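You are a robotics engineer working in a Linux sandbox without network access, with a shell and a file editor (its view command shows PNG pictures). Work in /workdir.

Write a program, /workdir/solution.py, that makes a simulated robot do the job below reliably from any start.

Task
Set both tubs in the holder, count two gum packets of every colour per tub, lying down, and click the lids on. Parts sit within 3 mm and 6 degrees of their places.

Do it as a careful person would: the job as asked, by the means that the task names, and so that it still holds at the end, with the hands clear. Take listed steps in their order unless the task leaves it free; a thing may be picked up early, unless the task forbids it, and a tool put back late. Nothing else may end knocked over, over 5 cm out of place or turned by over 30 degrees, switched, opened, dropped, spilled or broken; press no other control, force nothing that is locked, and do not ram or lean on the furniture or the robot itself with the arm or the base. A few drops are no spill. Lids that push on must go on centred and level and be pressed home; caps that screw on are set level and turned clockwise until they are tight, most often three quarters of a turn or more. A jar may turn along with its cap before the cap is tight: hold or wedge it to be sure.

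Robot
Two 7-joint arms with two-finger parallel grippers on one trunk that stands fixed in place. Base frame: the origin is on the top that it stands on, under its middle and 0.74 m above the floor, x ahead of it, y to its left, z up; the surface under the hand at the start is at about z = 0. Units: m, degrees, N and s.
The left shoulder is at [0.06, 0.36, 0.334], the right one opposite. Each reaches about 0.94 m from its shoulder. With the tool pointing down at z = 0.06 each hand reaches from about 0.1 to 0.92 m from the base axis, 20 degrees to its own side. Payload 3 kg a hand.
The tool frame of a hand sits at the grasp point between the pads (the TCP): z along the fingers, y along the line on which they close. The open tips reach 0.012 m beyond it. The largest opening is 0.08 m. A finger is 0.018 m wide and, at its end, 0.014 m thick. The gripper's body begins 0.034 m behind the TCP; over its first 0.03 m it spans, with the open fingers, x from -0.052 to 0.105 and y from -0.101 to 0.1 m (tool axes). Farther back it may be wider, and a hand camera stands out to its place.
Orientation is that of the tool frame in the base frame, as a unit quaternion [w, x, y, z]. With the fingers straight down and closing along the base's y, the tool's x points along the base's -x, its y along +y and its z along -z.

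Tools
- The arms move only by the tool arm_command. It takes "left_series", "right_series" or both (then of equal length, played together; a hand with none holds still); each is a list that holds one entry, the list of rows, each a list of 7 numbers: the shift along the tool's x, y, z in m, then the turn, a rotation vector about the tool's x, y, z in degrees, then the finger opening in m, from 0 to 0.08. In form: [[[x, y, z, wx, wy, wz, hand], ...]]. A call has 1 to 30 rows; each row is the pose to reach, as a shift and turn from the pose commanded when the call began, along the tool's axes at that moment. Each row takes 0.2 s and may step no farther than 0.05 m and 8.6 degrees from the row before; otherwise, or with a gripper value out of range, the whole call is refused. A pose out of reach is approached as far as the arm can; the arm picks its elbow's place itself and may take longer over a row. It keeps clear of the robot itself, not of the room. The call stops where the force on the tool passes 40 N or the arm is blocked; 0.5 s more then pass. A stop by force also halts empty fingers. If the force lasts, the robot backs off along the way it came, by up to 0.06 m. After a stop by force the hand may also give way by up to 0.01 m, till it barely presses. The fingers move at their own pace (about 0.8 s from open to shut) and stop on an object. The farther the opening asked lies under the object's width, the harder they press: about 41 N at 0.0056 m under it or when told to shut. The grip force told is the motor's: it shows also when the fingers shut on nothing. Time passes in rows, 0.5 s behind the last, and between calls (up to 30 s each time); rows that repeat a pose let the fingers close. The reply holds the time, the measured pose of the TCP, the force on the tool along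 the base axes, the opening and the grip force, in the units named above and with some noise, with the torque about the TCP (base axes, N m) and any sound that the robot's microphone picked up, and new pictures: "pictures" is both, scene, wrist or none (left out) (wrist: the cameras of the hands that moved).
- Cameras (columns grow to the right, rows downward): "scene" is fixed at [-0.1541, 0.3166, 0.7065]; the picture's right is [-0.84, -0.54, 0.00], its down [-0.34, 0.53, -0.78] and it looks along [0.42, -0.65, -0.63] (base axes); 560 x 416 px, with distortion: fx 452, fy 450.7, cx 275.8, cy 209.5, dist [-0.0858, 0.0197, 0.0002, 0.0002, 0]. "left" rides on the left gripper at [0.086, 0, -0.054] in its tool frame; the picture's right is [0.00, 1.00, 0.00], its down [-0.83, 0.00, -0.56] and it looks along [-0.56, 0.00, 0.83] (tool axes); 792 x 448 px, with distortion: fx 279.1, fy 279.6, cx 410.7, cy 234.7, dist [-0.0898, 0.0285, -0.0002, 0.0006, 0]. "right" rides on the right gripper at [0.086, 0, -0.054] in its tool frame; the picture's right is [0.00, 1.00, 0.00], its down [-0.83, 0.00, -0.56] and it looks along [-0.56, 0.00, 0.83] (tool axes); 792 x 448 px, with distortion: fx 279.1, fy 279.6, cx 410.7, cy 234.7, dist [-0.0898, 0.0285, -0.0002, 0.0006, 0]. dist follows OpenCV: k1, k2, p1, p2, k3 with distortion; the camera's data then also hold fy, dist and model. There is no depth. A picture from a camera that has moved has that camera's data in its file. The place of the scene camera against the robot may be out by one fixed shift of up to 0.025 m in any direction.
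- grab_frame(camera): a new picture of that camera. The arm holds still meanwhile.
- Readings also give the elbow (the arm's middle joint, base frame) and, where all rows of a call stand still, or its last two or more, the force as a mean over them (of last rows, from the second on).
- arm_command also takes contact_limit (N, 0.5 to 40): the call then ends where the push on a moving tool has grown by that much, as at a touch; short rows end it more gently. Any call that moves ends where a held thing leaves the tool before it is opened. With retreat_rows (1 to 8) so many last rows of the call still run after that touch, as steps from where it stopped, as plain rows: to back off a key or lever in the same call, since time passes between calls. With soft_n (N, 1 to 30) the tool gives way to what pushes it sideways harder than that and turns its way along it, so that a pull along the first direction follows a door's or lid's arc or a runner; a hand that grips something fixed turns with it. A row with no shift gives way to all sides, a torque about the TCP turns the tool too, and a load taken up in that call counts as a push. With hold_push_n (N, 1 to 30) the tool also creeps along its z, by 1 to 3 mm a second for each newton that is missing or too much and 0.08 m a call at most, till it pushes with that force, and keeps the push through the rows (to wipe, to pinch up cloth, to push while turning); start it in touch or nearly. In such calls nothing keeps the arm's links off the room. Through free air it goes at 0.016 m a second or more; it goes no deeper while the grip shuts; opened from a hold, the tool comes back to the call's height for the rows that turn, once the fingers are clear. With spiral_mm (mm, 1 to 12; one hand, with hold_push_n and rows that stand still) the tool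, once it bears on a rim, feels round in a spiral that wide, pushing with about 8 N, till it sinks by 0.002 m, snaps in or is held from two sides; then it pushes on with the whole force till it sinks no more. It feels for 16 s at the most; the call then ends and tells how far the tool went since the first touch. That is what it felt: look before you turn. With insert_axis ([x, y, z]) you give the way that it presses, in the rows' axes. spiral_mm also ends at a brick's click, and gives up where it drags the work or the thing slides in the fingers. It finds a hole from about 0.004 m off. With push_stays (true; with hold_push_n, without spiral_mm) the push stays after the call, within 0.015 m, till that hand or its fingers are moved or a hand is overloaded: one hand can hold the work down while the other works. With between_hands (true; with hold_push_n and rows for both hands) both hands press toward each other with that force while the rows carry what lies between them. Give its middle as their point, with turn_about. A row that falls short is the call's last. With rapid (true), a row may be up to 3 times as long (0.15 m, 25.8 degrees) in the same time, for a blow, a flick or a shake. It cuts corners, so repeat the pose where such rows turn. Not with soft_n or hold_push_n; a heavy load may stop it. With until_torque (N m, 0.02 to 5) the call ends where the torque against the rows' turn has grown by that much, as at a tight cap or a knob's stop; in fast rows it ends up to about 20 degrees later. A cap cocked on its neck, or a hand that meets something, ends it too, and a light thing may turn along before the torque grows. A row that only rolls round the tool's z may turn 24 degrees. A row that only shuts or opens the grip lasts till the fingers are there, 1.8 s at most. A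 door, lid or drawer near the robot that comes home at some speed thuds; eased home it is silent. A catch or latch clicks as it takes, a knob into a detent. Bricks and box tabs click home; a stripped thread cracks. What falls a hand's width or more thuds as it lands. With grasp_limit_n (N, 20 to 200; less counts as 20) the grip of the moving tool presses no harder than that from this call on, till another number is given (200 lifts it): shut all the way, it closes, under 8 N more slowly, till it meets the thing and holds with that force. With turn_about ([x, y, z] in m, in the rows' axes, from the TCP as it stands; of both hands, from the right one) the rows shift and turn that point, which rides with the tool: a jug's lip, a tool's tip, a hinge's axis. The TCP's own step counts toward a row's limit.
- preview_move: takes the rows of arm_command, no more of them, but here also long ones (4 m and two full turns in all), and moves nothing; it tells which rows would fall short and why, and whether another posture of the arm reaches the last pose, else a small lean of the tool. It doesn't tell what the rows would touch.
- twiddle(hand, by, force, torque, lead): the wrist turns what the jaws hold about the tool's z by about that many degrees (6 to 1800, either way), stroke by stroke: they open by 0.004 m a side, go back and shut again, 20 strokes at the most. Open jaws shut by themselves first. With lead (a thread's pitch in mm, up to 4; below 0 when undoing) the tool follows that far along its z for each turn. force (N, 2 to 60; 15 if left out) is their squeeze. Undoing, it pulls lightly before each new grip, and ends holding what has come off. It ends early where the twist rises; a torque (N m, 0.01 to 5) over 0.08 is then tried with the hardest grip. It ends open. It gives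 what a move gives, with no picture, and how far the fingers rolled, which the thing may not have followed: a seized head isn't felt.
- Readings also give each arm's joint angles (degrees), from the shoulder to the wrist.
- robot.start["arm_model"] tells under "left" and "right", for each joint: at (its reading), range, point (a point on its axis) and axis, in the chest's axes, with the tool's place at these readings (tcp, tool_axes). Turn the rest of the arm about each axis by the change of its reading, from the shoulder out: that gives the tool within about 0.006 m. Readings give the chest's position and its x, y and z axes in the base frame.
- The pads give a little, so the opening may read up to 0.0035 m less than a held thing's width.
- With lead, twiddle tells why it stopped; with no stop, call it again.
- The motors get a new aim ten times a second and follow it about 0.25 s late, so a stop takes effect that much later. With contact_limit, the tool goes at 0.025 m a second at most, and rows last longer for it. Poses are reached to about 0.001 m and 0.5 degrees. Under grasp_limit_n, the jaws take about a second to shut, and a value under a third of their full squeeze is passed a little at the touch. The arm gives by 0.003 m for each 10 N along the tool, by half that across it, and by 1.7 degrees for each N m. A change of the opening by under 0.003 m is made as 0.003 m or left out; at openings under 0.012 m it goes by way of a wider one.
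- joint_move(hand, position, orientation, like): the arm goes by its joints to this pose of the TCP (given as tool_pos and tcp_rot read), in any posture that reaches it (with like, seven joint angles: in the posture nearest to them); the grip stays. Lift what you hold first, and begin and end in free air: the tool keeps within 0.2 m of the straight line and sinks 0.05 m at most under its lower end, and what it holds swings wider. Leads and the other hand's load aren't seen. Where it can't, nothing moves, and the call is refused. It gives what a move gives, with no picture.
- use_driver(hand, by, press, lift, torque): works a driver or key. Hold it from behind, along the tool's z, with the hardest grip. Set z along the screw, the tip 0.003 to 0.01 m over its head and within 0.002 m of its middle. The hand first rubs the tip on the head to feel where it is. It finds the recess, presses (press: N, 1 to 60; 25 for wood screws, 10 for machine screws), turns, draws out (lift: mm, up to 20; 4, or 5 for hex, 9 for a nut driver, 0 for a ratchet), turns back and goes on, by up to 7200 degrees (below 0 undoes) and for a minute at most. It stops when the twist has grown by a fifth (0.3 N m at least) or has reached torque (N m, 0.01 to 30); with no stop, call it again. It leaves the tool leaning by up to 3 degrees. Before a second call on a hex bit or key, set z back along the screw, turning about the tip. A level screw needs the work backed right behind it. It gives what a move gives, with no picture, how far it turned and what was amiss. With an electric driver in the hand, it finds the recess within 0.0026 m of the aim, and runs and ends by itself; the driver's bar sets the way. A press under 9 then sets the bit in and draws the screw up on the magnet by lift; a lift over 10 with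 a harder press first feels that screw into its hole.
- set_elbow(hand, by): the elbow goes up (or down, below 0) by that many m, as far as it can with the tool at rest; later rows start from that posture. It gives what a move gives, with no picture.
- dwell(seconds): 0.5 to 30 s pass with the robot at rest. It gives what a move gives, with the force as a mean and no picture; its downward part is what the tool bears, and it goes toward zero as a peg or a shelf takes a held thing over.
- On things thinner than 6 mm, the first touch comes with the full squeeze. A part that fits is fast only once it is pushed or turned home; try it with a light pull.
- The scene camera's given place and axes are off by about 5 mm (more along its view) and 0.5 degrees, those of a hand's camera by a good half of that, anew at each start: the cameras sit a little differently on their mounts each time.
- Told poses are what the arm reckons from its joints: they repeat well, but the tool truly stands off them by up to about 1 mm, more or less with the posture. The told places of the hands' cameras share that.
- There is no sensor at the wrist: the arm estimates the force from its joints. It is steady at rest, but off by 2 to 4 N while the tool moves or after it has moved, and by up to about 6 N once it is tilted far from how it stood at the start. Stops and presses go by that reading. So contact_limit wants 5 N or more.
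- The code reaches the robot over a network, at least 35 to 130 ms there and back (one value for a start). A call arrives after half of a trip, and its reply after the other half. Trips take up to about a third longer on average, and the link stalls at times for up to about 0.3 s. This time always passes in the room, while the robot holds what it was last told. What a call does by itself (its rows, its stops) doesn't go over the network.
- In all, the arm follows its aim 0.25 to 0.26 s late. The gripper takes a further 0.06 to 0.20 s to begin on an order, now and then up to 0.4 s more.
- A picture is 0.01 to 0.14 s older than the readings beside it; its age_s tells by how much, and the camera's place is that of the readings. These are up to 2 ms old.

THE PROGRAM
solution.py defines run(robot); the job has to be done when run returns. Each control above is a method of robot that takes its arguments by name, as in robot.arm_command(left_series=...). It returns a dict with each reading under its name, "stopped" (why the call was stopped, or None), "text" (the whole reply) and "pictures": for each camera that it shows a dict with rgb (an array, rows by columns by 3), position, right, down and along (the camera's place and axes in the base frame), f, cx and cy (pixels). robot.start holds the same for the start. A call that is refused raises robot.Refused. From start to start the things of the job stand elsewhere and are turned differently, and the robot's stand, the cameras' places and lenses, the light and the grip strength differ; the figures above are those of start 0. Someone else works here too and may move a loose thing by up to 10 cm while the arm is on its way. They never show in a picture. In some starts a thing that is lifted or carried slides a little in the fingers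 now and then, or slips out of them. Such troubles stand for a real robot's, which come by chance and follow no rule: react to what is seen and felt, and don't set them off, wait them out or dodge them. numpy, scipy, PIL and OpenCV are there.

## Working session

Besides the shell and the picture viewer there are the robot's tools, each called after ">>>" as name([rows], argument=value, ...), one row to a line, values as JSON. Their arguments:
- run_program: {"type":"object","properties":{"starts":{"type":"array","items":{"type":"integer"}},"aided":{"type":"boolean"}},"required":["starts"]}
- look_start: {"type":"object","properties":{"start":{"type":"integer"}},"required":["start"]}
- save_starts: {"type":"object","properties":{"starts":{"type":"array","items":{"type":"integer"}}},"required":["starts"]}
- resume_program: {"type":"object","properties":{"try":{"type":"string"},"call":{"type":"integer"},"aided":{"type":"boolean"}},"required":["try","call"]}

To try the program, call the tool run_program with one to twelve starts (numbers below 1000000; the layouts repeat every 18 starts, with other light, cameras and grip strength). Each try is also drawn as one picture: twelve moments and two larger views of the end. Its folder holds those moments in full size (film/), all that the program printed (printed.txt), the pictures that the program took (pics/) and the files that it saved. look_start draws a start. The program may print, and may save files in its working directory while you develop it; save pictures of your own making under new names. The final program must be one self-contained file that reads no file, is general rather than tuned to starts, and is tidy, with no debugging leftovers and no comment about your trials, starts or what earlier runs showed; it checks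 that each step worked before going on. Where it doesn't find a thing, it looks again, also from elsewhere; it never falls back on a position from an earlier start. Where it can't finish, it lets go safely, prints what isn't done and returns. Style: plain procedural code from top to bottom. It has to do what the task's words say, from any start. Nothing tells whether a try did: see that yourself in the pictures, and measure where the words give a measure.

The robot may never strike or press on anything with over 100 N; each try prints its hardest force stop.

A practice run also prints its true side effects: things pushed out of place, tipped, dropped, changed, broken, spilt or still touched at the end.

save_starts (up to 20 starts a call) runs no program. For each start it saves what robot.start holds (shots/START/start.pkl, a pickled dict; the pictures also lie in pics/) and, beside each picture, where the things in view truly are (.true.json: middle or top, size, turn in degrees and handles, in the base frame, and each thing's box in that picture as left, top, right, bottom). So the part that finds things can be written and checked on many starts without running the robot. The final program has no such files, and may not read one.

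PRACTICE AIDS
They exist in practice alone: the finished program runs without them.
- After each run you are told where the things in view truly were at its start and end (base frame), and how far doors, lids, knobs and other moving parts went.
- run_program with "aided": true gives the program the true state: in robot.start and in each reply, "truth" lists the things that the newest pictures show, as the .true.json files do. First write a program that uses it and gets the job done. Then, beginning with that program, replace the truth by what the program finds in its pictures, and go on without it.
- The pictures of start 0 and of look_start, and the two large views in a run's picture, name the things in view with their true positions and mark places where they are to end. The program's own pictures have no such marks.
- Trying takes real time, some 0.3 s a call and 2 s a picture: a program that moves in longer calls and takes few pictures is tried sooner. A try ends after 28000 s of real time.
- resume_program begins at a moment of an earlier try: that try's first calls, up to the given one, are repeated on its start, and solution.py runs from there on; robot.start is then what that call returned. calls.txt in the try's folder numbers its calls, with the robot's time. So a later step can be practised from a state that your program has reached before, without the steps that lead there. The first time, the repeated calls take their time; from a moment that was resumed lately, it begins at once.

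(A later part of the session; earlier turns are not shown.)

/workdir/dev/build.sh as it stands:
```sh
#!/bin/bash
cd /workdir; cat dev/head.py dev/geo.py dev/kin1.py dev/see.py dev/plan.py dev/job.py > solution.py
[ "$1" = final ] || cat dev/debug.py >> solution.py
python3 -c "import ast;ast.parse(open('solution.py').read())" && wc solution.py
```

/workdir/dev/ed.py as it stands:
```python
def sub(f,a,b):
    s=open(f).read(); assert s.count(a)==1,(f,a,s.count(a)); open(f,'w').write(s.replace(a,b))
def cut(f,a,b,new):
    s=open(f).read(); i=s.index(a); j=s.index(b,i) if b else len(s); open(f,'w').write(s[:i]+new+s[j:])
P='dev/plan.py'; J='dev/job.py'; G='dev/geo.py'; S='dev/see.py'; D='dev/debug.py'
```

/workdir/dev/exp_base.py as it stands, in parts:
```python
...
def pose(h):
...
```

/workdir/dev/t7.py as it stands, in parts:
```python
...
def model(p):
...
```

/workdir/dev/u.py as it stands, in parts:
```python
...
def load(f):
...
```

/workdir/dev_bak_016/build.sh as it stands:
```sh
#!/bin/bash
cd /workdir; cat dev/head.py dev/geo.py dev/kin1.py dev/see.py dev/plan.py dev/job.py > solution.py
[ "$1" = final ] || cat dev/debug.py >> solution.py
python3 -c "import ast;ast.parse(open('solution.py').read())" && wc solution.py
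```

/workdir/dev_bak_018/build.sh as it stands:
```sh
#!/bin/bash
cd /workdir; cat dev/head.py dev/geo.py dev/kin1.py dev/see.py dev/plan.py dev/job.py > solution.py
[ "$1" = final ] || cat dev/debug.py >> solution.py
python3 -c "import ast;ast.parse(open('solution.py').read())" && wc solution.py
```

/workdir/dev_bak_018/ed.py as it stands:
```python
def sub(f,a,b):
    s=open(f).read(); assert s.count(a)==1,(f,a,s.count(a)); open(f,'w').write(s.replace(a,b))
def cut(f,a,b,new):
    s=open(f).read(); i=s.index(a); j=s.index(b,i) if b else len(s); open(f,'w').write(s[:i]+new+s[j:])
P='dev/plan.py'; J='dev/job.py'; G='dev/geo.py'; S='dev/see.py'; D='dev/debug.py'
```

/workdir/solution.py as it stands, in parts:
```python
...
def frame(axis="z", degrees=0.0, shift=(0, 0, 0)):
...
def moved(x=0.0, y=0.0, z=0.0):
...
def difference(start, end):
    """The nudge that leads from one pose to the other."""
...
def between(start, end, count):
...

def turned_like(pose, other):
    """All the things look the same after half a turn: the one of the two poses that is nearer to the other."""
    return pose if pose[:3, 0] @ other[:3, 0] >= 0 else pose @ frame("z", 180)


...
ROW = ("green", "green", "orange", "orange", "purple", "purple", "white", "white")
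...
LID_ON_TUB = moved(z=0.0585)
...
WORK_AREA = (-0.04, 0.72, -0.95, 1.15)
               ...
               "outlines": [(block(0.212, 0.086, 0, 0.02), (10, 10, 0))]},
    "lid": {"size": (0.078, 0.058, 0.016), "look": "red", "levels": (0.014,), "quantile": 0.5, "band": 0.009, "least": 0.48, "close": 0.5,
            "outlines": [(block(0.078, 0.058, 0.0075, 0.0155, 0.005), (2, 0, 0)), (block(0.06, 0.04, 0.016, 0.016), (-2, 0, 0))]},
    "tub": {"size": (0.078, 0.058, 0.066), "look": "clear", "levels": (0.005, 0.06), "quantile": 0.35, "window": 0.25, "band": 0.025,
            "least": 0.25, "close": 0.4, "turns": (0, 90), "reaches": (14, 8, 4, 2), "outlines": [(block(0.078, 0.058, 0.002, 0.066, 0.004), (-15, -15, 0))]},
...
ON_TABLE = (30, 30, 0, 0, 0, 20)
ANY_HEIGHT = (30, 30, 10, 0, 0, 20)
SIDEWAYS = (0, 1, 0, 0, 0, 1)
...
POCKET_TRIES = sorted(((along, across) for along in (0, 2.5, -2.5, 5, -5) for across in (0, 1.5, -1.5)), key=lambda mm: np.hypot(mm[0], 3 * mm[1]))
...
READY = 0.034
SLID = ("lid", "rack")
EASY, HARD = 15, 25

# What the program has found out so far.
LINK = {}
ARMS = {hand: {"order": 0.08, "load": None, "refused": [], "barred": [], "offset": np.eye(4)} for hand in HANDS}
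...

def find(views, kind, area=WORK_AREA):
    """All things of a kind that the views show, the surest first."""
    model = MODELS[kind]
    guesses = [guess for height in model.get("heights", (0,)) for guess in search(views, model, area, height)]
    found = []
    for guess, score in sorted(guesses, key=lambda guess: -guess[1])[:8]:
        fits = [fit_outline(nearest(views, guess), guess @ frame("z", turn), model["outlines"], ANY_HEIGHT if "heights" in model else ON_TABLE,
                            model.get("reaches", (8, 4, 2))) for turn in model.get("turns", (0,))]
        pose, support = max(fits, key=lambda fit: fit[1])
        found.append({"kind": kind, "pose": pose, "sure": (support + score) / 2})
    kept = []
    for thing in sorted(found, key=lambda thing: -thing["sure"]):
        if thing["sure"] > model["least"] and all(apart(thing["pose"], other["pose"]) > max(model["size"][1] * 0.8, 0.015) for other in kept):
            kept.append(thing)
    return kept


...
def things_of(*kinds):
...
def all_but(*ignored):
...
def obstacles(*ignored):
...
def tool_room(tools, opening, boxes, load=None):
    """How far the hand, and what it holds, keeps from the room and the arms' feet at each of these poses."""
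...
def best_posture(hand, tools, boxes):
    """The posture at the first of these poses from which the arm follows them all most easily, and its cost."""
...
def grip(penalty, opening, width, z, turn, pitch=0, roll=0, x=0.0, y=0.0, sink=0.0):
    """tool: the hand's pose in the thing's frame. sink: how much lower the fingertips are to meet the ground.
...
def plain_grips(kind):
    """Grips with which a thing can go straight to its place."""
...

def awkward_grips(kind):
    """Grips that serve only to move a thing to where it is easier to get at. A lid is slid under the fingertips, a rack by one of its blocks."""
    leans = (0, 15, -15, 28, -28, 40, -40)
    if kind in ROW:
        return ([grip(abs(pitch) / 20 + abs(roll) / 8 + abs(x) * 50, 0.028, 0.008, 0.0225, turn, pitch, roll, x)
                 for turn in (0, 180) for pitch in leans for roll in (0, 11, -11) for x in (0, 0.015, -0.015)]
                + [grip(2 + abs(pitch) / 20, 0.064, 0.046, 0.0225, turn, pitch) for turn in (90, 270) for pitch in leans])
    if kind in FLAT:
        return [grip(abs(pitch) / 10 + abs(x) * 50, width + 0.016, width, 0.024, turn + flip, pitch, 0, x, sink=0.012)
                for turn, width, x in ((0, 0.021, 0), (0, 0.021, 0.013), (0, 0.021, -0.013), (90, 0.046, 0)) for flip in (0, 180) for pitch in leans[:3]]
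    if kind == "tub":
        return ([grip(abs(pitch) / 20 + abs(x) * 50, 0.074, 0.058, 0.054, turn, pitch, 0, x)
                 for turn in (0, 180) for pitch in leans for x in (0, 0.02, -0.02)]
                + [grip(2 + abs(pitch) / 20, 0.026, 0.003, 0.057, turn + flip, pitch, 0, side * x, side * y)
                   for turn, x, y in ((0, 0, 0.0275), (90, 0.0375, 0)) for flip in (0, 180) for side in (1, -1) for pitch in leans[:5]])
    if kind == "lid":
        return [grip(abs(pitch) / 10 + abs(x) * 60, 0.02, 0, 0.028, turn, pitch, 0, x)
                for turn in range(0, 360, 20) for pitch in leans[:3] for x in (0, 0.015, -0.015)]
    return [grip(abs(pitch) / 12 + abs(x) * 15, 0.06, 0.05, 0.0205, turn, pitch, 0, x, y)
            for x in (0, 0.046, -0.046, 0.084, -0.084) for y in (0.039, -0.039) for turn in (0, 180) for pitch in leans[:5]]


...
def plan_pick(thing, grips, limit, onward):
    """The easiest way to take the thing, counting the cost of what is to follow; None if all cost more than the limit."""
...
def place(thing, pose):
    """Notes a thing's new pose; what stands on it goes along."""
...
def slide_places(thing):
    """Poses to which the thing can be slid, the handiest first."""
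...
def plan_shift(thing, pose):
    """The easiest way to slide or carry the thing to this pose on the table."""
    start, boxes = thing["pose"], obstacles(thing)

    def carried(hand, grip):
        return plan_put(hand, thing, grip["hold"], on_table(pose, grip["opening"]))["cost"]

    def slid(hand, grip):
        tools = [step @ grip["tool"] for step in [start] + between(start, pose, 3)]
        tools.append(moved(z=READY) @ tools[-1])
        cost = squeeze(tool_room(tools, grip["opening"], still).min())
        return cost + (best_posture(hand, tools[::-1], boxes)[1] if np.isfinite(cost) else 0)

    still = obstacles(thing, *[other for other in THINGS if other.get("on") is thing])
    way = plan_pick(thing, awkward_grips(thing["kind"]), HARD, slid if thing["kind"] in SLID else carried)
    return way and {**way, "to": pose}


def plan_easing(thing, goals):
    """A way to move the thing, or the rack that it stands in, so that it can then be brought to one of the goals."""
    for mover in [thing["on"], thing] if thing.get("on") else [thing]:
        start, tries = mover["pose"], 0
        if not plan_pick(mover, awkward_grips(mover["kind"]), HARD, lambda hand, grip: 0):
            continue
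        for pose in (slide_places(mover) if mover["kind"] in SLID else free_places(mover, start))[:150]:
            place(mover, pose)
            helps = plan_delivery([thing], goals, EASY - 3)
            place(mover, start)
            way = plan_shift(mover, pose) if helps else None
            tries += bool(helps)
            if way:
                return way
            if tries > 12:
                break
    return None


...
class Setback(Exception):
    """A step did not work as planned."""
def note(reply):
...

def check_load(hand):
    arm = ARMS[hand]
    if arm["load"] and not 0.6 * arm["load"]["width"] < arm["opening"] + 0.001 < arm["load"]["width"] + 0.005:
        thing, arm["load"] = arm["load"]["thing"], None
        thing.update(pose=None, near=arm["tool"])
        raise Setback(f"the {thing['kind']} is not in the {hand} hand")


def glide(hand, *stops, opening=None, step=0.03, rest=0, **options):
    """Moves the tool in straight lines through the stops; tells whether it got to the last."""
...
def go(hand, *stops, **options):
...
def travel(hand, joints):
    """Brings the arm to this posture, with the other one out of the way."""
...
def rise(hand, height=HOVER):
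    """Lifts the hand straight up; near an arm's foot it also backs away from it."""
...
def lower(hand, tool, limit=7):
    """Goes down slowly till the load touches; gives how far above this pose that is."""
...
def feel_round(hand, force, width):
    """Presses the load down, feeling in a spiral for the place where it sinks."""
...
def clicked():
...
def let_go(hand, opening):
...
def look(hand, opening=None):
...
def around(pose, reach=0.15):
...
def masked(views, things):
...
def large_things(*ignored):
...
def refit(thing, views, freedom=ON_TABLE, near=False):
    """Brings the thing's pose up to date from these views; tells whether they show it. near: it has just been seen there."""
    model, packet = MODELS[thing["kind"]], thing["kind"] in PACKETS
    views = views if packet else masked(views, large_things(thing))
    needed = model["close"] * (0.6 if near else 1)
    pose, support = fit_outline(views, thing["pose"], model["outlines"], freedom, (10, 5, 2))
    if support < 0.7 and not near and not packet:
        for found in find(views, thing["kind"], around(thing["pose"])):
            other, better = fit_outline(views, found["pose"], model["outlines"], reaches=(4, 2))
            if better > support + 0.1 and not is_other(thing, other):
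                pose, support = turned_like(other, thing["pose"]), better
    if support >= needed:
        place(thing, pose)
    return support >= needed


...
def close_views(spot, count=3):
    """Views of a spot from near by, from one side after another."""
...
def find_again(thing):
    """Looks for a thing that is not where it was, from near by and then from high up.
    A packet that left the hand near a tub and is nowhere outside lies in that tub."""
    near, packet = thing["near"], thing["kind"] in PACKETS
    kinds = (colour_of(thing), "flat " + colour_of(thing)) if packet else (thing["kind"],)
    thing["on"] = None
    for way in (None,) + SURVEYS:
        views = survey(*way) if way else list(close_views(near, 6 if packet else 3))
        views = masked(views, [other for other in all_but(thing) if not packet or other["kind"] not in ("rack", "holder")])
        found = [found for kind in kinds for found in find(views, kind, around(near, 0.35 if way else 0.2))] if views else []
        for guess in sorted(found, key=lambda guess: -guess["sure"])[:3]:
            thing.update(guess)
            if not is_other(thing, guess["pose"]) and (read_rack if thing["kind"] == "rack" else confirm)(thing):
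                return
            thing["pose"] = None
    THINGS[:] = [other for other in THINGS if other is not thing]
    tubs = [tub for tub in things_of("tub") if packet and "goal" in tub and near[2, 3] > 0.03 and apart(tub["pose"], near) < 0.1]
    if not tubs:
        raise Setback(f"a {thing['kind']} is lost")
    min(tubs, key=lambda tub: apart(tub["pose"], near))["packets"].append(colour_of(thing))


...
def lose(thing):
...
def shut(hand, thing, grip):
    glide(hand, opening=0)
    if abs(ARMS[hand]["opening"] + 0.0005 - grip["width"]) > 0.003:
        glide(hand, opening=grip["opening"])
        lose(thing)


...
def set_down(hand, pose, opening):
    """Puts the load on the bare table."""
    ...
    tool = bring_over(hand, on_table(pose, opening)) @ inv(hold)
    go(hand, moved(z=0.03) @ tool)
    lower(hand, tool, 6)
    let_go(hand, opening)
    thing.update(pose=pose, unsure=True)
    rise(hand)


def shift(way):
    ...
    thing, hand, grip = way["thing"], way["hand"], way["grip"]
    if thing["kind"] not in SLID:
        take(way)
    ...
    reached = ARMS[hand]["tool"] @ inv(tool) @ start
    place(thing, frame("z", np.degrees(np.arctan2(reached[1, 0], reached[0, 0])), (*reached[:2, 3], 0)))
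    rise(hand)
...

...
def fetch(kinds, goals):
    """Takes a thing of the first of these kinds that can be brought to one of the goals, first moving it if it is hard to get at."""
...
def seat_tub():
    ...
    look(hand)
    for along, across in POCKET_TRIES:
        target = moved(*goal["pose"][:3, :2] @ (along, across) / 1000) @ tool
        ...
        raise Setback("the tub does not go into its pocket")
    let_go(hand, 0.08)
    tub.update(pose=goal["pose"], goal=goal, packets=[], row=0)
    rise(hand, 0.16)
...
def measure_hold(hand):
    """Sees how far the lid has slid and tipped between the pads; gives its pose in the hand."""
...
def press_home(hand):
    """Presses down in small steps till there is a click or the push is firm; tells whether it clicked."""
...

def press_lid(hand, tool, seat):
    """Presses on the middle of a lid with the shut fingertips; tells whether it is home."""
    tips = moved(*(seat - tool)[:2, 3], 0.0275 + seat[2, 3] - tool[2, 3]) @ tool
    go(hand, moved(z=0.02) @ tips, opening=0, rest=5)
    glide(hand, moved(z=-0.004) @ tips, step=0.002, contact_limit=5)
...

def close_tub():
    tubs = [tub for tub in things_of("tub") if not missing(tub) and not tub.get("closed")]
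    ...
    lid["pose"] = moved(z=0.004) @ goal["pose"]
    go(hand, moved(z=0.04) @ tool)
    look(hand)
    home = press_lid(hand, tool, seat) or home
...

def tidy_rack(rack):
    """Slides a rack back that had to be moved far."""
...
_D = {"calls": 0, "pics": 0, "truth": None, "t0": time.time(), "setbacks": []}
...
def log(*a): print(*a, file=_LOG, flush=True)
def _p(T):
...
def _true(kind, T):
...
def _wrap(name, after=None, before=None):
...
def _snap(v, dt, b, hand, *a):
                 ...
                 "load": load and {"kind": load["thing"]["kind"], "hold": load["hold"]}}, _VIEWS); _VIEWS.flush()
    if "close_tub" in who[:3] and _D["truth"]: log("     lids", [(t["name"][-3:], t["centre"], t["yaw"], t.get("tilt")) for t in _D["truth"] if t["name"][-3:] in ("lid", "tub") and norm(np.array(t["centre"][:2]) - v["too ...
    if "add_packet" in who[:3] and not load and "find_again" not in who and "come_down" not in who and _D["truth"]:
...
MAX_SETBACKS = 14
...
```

View /workdir/v/a.png

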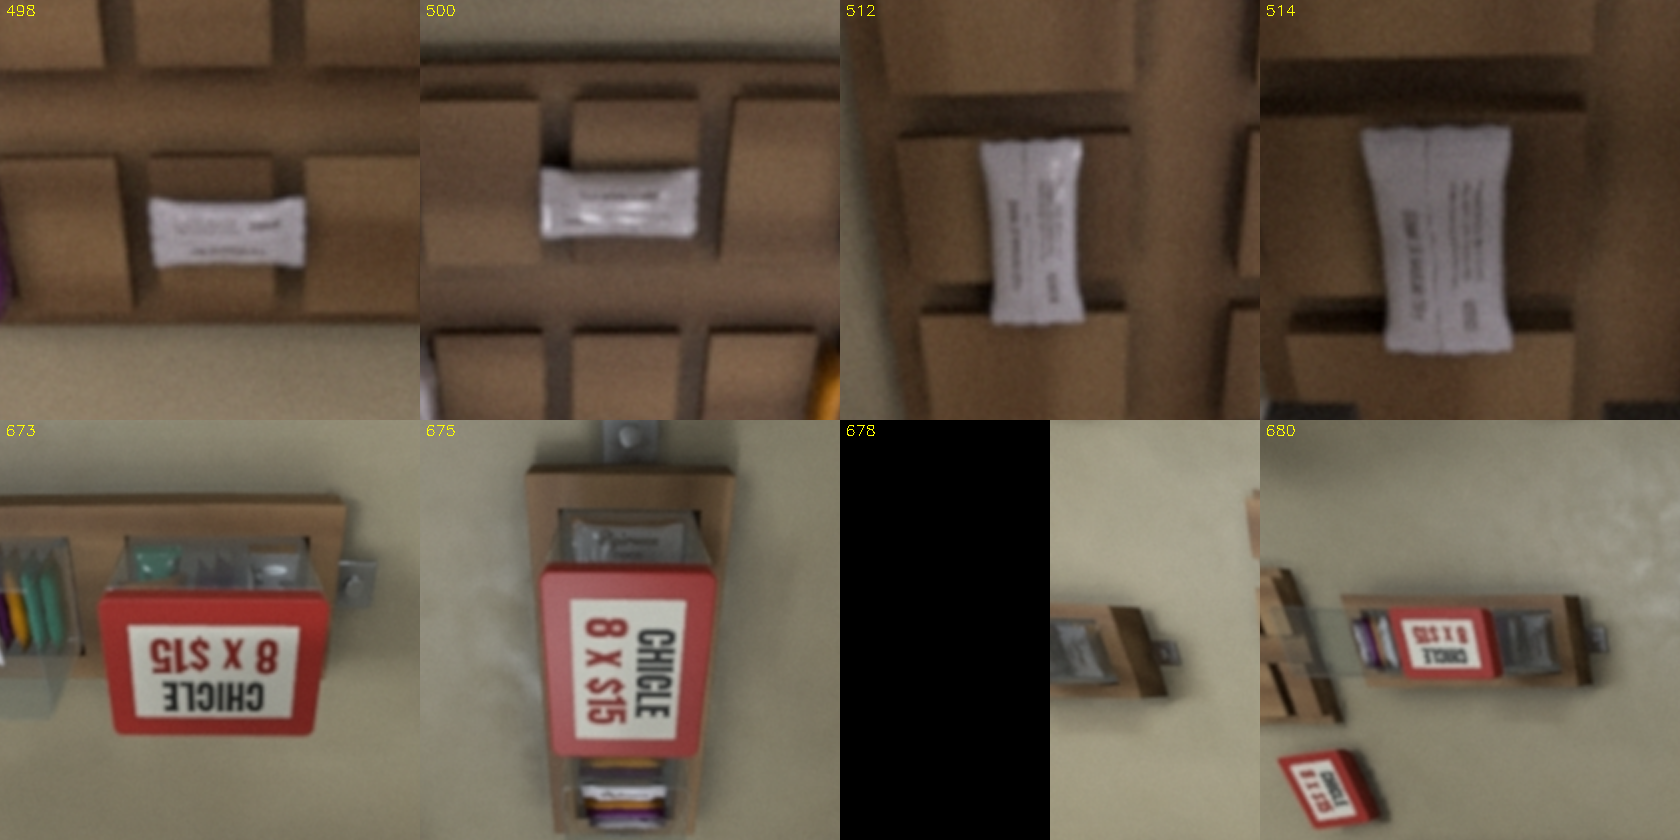

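```bash
cd /workdir; grep -c snap.}*$ runs/020_start171/log.txt; grep -n "heard" runs/020_start171/log.txt | sed 's/ F \[.*{/ {/' | cut -c1-170 | tail -5; python3 - <<'E'
exec(open('dev/ed.py').read())
sub(G,'ANY_HEIGHT = (30, 30, 10, 0, 0, 20)','ANY_WAY = (30, 30, 10, 10, 10, 20)')
sub(G,'"quantile": 0.5, "band": 0.009, "least": 0.48, "close": 0.5,','"quantile": 0.5, "band": 0.009, "least": 0.48, "close": 0.5,\n            "heights": (0, 0.015, 0.03, 0.045, 0.065),')
sub(G,'"window": 0.25, "band": 0.025,','"window": 0.25, "band": 0.025, "heights": (0, 0.016),')
sub(S,'''def find(views, kind, area=WORK_AREA):
    """All things of a kind that the views show, the surest first."""''','''def find(views, kind, area=WORK_AREA, fallen=False):
    """All things of a kind that the views show, the surest first. fallen: they may lie aslant or on top of others."""''')
sub(S,'for height in model.get("heights", (0,)) for guess','for height in (model["heights"] if fallen else (0,)) for guess')
sub(S,'ANY_HEIGHT if "heights" in model else ON_TABLE','ANY_WAY if fallen else ON_TABLE')
sub(J,'''    views = views if packet else masked(views, large_things(thing))
''','''    plain = not packet and stands(thing["pose"])
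    views = masked(views, large_things(thing)) if plain else views
''')
sub(J,'if support < 0.7 and not near and not packet:','if support < 0.7 and not near and plain:')
sub(G,'def turned_like(pose, other):','''def levelled(pose, z=0.0):
    return frame("z", np.degrees(np.arctan2(pose[1, 0], pose[0, 0])), (*pose[:2, 3], z))


def stands(pose):
    """Whether a thing at this pose stands on the bare table."""
    return pose[2, 3] < 0.005 and pose[2, 2] > 0.997


def turned_like(pose, other):''')
sub(J,'place(thing, frame("z", np.degrees(np.arctan2(reached[1, 0], reached[0, 0])), (*reached[:2, 3], 0)))','place(thing, levelled(reached))')
sub(J,'''        views = masked(views, [other for other in all_but(thing) if not packet or other["kind"] not in ("rack", "holder")])
        found = [found for kind in kinds for found in find(views, kind, around(near, 0.35 if way else 0.2))] if views else []
        for guess in sorted(found, key=lambda guess: -guess["sure"])[:3]:
            thing.update(guess)
''','''        views = masked(views, [other for other in all_but(thing) if other["kind"] not in BEDS.get(kinds[0], ())])
        found = [found for kind in kinds for found in find(views, kind, around(near, 0.35 if way else 0.2), kind != "rack")] if views else []
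        for guess in sorted(found, key=lambda guess: -guess["sure"])[:3]:
            thing.update(guess, pose=levelled(guess["pose"]) if stands(guess["pose"]) else guess["pose"])
''')
sub(G,'SLID = ("lid", "rack")','SLID = ("lid", "rack")\n# What each kind of thing may come to lie on when it falls.\nBEDS = {"lid": ("rack", "holder", "tub"), **dict.fromkeys(ROW + ("tub",), ("rack", "holder"))}')
sub(J,'list(close_views(near, 6 if packet else 3))','list(close_views(near, 5))')
sub(J,'''    if arm["load"] and not 0.6 * arm["load"]["width"] < arm["opening"] + 0.001 < arm["load"]["width"] + 0.005:''','''    if arm["load"] and ("held thing left" in str(LINK["reply"]["stopped"]) or not width_fits(hand, arm["load"]["width"])):''')
sub(J,'def check_load(hand):','''def width_fits(hand, width):
    return max(0.6 * width, width - 0.004) < ARMS[hand]["opening"] + 0.001 < width + 0.005


def check_load(hand):''')
sub(J,'if abs(ARMS[hand]["opening"] + 0.0005 - grip["width"]) > 0.003:','if not width_fits(hand, grip["width"]):')
cut(J,'''    for along, across in POCKET_TRIES:''','''    let_go(hand, 0.08)
    tub.update''','''    lift = 0.045
    for along, across in POCKET_TRIES:
        target = moved(*goal["pose"][:3, :2] @ (along, across) / 1000) @ tool
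        go(hand, moved(z=lift) @ target, rest=2)
        height = lower(hand, target)
        if not 0.004 < height < 0.016:
            break
        lift = height + 0.008
        go(hand, moved(z=0.008) @ ARMS[hand]["aim"])
    if height > 0.004:
        raise Setback("the tub does not go into its pocket")
''')
sub(J,'''    go(hand, moved(z=0.03) @ tool)
    lower(hand, tool, 6)''','''    go(hand, moved(z=0.04) @ tool)
    lower(hand, tool, 6)''')
cut(J,'def close_tub():','def tidy_rack','''def put_lid(goals):
    """Sets a lid on a tub and pushes it in as far as the hand that holds it can; also tells whether it clicked."""
    hand, lid, goal = fetch(["lid"], goals)
    seat = bring_over(hand, goal)
    tool = seat @ inv(measure_hold(hand))
    for along in (0, 0.003, -0.003):
        target = moved(*seat[:3, 0] * along) @ tool
        go(hand, moved(z=0.018) @ target, rest=2)
        glide(hand, moved(z=-0.002) @ target, step=0.002, contact_limit=6)
        home = clicked() or ARMS[hand]["tool"][2, 3] < tool[2, 3] + 0.004 and press_home(hand)
        if not home and ARMS[hand]["tool"][2, 3] > tool[2, 3] + 0.002:
            feel_round(hand, 16, 4)
            home = clicked()
        if home or ARMS[hand]["tool"][2, 3] < tool[2, 3] + 0.002:
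            let_go(hand, 0.08)
            lid["pose"] = goal["pose"]
            go(hand, moved(z=0.04) @ tool)
            return hand, lid, goal, home
        go(hand, moved(z=0.014) @ ARMS[hand]["aim"])
    raise Setback("the lid does not go on")


def reach_resting_lid(goals):
    """Brings a hand over a lid that lies in its seat already, if there is one."""
    for lid, goal in ((lid, goal) for lid in things_of("lid") for goal in goals if "goal" not in lid):
        change = difference(goal["pose"], turned_like(lid["pose"], goal["pose"]))
        way = norm(change[:3]) < 5 and norm(change[3:]) < 5 and plan_pick(lid, plain_grips("lid"), HARD, lambda hand, grip: 0)
        if way:
            travel(way["hand"], way["joints"])
            return way["hand"], lid, goal, False
    return None


def close_tub():
    tubs = [tub for tub in things_of("tub") if not missing(tub) and not tub.get("closed")]
    goals = [{"pose": tub["pose"] @ LID_ON_TUB, "tub": tub, "touches": things_of("holder", "tub"), "opening": 0.08, "hover": 0.135} for tub in tubs]
    hand, lid, goal, home = reach_resting_lid(goals) or put_lid(goals)
    home = press_lid(hand, ARMS[hand]["offset"] @ goal["pose"]) or home
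    rise(hand, 0.15)
    look(hand, 0.08)
    if not home:
        lose(lid)
    lid.update(pose=goal["pose"], goal=goal)
    goal["tub"]["closed"] = True


''')
sub(J,'def press_lid(hand, tool, seat):','def press_lid(hand, seat):')
sub(J,'''    tips = moved(*(seat - tool)[:2, 3], 0.0275 + seat[2, 3] - tool[2, 3]) @ tool
''','''    tips = moved(*seat[:3, 3] + (0, 0, 0.0275) - ARMS[hand]["aim"][:3, 3]) @ ARMS[hand]["aim"]
''')
# lids that do not lie on the table are carried, not slid
sub(P,'def awkward_grips(kind):','''def slides(thing):
    return thing["kind"] in SLID and stands(thing["pose"])


def awkward_grips(thing):''')
sub(P,'    leans = (0, 15, -15, 28, -28, 40, -40)\n','    kind, leans = thing["kind"], (0, 15, -15, 28, -28, 40, -40)\n')
sub(P,'''    if kind == "lid":
        return [grip(abs(pitch) / 10 +''','''    if kind == "lid" and not slides(thing):
        return [grip(abs(pitch) / 20 + abs(x) * 50, 0.074, 0.058, 0.02, turn, pitch, 0, x)
                for turn in (0, 180) for pitch in leans for x in (0, 0.015, -0.015, 0.03, -0.03)]
    if kind == "lid":
        return [grip(abs(pitch) / 10 +''')
sub(P,'awkward_grips(thing["kind"]), HARD, slid if thing["kind"] in SLID else carried)','awkward_grips(thing), HARD, slid if slides(thing) else carried)')
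sub(P,'awkward_grips(mover["kind"])','awkward_grips(mover)')
sub(P,'slide_places(mover) if mover["kind"] in SLID else','slide_places(mover) if slides(mover) else')
sub(J,'if thing["kind"] not in SLID:','if not slides(thing):')
sub(D,'if "close_tub" in who[:3] and','if "close_tub" in who[:4] and "find_again" not in who and')
open('dev/drop2.py','w').write('''
# test harness: lets tubs and lids fall on the way; no packets are packed
_bring = bring_over; _D["n"] = {"tub": 0, "lid": 0}; MAX_SETBACKS = 24
def missing(tub): return []
def bring_over(hand, goal):
    arm = ARMS[hand]; load = arm["load"]; kind = load["thing"]["kind"]
    rng = np.random.default_rng(int(abs(arm["tool"][1, 3]) * 1e6) + _D["calls"])
    if kind == DROPPED and goal["touches"] and _D["n"][kind] < 6 and rng.uniform() < 0.85:
        _D["n"][kind] += 1
        here = arm["aim"]; pose = _bring(hand, goal); there = arm["aim"]
        way = (here - there)[:2, 3]; way /= max(norm(way), 1e-6)
        back = rng.choice([0, rng.uniform(0.01, 0.06), rng.uniform(0.04, 0.16), rng.uniform(0.04, 0.16)])
        speed = min(back, 0.1) * 0.3
        start = moved(*way * (back + 2.5 * speed), back * 0.1) @ there @ frame("z", rng.normal() * back * 150)
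        if tool_room(between(there, start, 8), 0.08, obstacles(), load).min() > 0.004 and np.isfinite(best_posture(hand, [there, start], obstacles())[1]):
            glide(hand, start, rest=2)
            rows = [[*(difference(arm["aim"], moved(*-way * speed * k) @ start) / (1000, 1000, 1000, 1, 1, 1)).tolist(), 0.066] for k in range(1, 5)]
            log("== DROP", kind, "back %.3f" % back)
            arm["load"] = None
            note(LINK["robot"].arm_command(**{hand + "_series": [rows]})); arm["aim"] = arm["tool"]
            glide(hand, opening=0, rest=3); arm["load"] = load
            log("     lies", [(t["centre"], t["yaw"], t.get("tilt")) for t in LINK["reply"]["truth"] if t["name"].endswith(kind)])
            check_load(hand)
    return _bring(hand, goal)
_wrap("find_again", lambda r, dt, b, t: log("== found", t["kind"], _p(t["pose"]), "tilt %.0f" % np.degrees(np.arccos(min(t["pose"][2, 2], 1))), "%.2f" % t.get("sure"), _true(t["kind"], t["pose"]), "%.0fs" % dt))
DROPPED = "lid" if int(time.time() * 1000) % 2 else "tub"
''')
E
dev/build.sh; cat dev/drop2.py >> solution.py; python3 -m pyflakes solution.py 2>/dev/null | head
```

```text
1
944:734 t1399 close_tub<keep_trying arm_c r [0.3205, -0.0796, 0.1047] {'heard': 'snap'}
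 1706 10983 85948 solution.py
```

```bash
cd /workdir && ls && ls dev && wc -l dev/*.py && cat dev/build.sh && cat dev/drop2.py
```

```text
dev
dev_bak_014
dev_bak_016
dev_bak_018
pics
runs
shots
solution.py
start0
v
build.sh
debug.py
drop.py
drop2.py
ed.py
exp1.py
exp2.py
exp3.py
exp4.py
exp5.py
exp6.py
exp7.py
exp_base.py
geo.py
head.py
job.py
kin.py
kin1.py
lay.py
ld.py
lg
mkq.py
mont.py
plan.py
probe1.py
rows.py
rows2.py
sb.py
see.py
see0.py
t1.py
t10.py
t11.py
t12.py
t13.py
t14.py
t15.py
t16.py
t17.py
t18.py
t19.py
t2.py
t20.py
t21.py
t22.py
t23.py
t24.py
t25.py
t26.py
t27.py
t3.py
t4.py
t5.py
t6.py
t7.py
t8.py
t9.py
t_col.py
t_col2.py
t_dims.py
t_dims2.py
t_dims3.py
t_kin.py
t_pad.py
t_pad2.py
tubtrace.py
u.py
    93 dev/debug.py
    20 dev/drop.py
    26 dev/drop2.py
     5 dev/ed.py
    43 dev/exp1.py
    69 dev/exp2.py
    91 dev/exp3.py
    71 dev/exp4.py
    31 dev/exp5.py
    39 dev/exp6.py
    32 dev/exp7.py
    45 dev/exp_base.py
   180 dev/geo.py
     7 dev/head.py
   668 dev/job.py
    69 dev/kin.py
    50 dev/kin1.py
     8 dev/lay.py
    55 dev/ld.py
    30 dev/mkq.py
    15 dev/mont.py
   395 dev/plan.py
    46 dev/probe1.py
    14 dev/rows.py
    14 dev/rows2.py
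    13 dev/sb.py
   313 dev/see.py
    69 dev/see0.py
    21 dev/t1.py
    23 dev/t10.py
    12 dev/t11.py
    18 dev/t12.py
    16 dev/t13.py
    14 dev/t14.py
    24 dev/t15.py
    18 dev/t16.py
    15 dev/t17.py
    16 dev/t18.py
    15 dev/t19.py
    30 dev/t2.py
     8 dev/t20.py
    21 dev/t21.py
    10 dev/t22.py
    25 dev/t23.py
    18 dev/t24.py
    13 dev/t25.py
    10 dev/t26.py
    12 dev/t27.py
    11 dev/t3.py
    29 dev/t4.py
    18 dev/t5.py
    23 dev/t6.py
    30 dev/t7.py
     7 dev/t8.py
    31 dev/t9.py
    15 dev/t_col.py
    27 dev/t_col2.py
    37 dev/t_dims.py
    51 dev/t_dims2.py
    36 dev/t_dims3.py
    12 dev/t_kin.py
    20 dev/t_pad.py
    48 dev/t_pad2.py
    13 dev/tubtrace.py
    49 dev/u.py
  3307 total
#!/bin/bash
cd /workdir; cat dev/head.py dev/geo.py dev/kin1.py dev/see.py dev/plan.py dev/job.py > solution.py
[ "$1" = final ] || cat dev/debug.py >> solution.py
python3 -c "import ast;ast.parse(open('solution.py').read())" && wc solution.py

# test harness: lets tubs and lids fall on the way; no packets are packed
_bring = bring_over; _D["n"] = {"tub": 0, "lid": 0}; MAX_SETBACKS = 24
def missing(tub): return []
def bring_over(hand, goal):
    arm = ARMS[hand]; load = arm["load"]; kind = load["thing"]["kind"]
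    rng = np.random.default_rng(int(abs(arm["tool"][1, 3]) * 1e6) + _D["calls"])
    if kind == DROPPED and goal["touches"] and _D["n"][kind] < 6 and rng.uniform() < 0.85:
        _D["n"][kind] += 1
        here = arm["aim"]; pose = _bring(hand, goal); there = arm["aim"]
        way = (here - there)[:2, 3]; way /= max(norm(way), 1e-6)
        back = rng.choice([0, rng.uniform(0.01, 0.06), rng.uniform(0.04, 0.16), rng.uniform(0.04, 0.16)])
        speed = min(back, 0.1) * 0.3
        start = moved(*way * (back + 2.5 * speed), back * 0.1) @ there @ frame("z", rng.normal() * back * 150)
        if tool_room(between(there, start, 8), 0.08, obstacles(), load).min() > 0.004 and np.isfinite(best_posture(hand, [there, start], obstacles())[1]):
            glide(hand, start, rest=2)
            rows = [[*(difference(arm["aim"], moved(*-way * speed * k) @ start) / (1000, 1000, 1000, 1, 1, 1)).tolist(), 0.066] for k in range(1, 5)]
            log("== DROP", kind, "back %.3f" % back)
            arm["load"] = None
            note(LINK["robot"].arm_command(**{hand + "_series": [rows]})); arm["aim"] = arm["tool"]
            glide(hand, opening=0, rest=3); arm["load"] = load
            log("     lies", [(t["centre"], t["yaw"], t.get("tilt")) for t in LINK["reply"]["truth"] if t["name"].endswith(kind)])
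            check_load(hand)
    return _bring(hand, goal)
_wrap("find_again", lambda r, dt, b, t: log("== found", t["kind"], _p(t["pose"]), "tilt %.0f" % np.degrees(np.arccos(min(t["pose"][2, 2], 1))), "%.2f" % t.get("sure"), _true(t["kind"], t["pose"]), "%.0fs" % dt))
DROPPED = "lid" if int(time.time() * 1000) % 2 else "tub"
```

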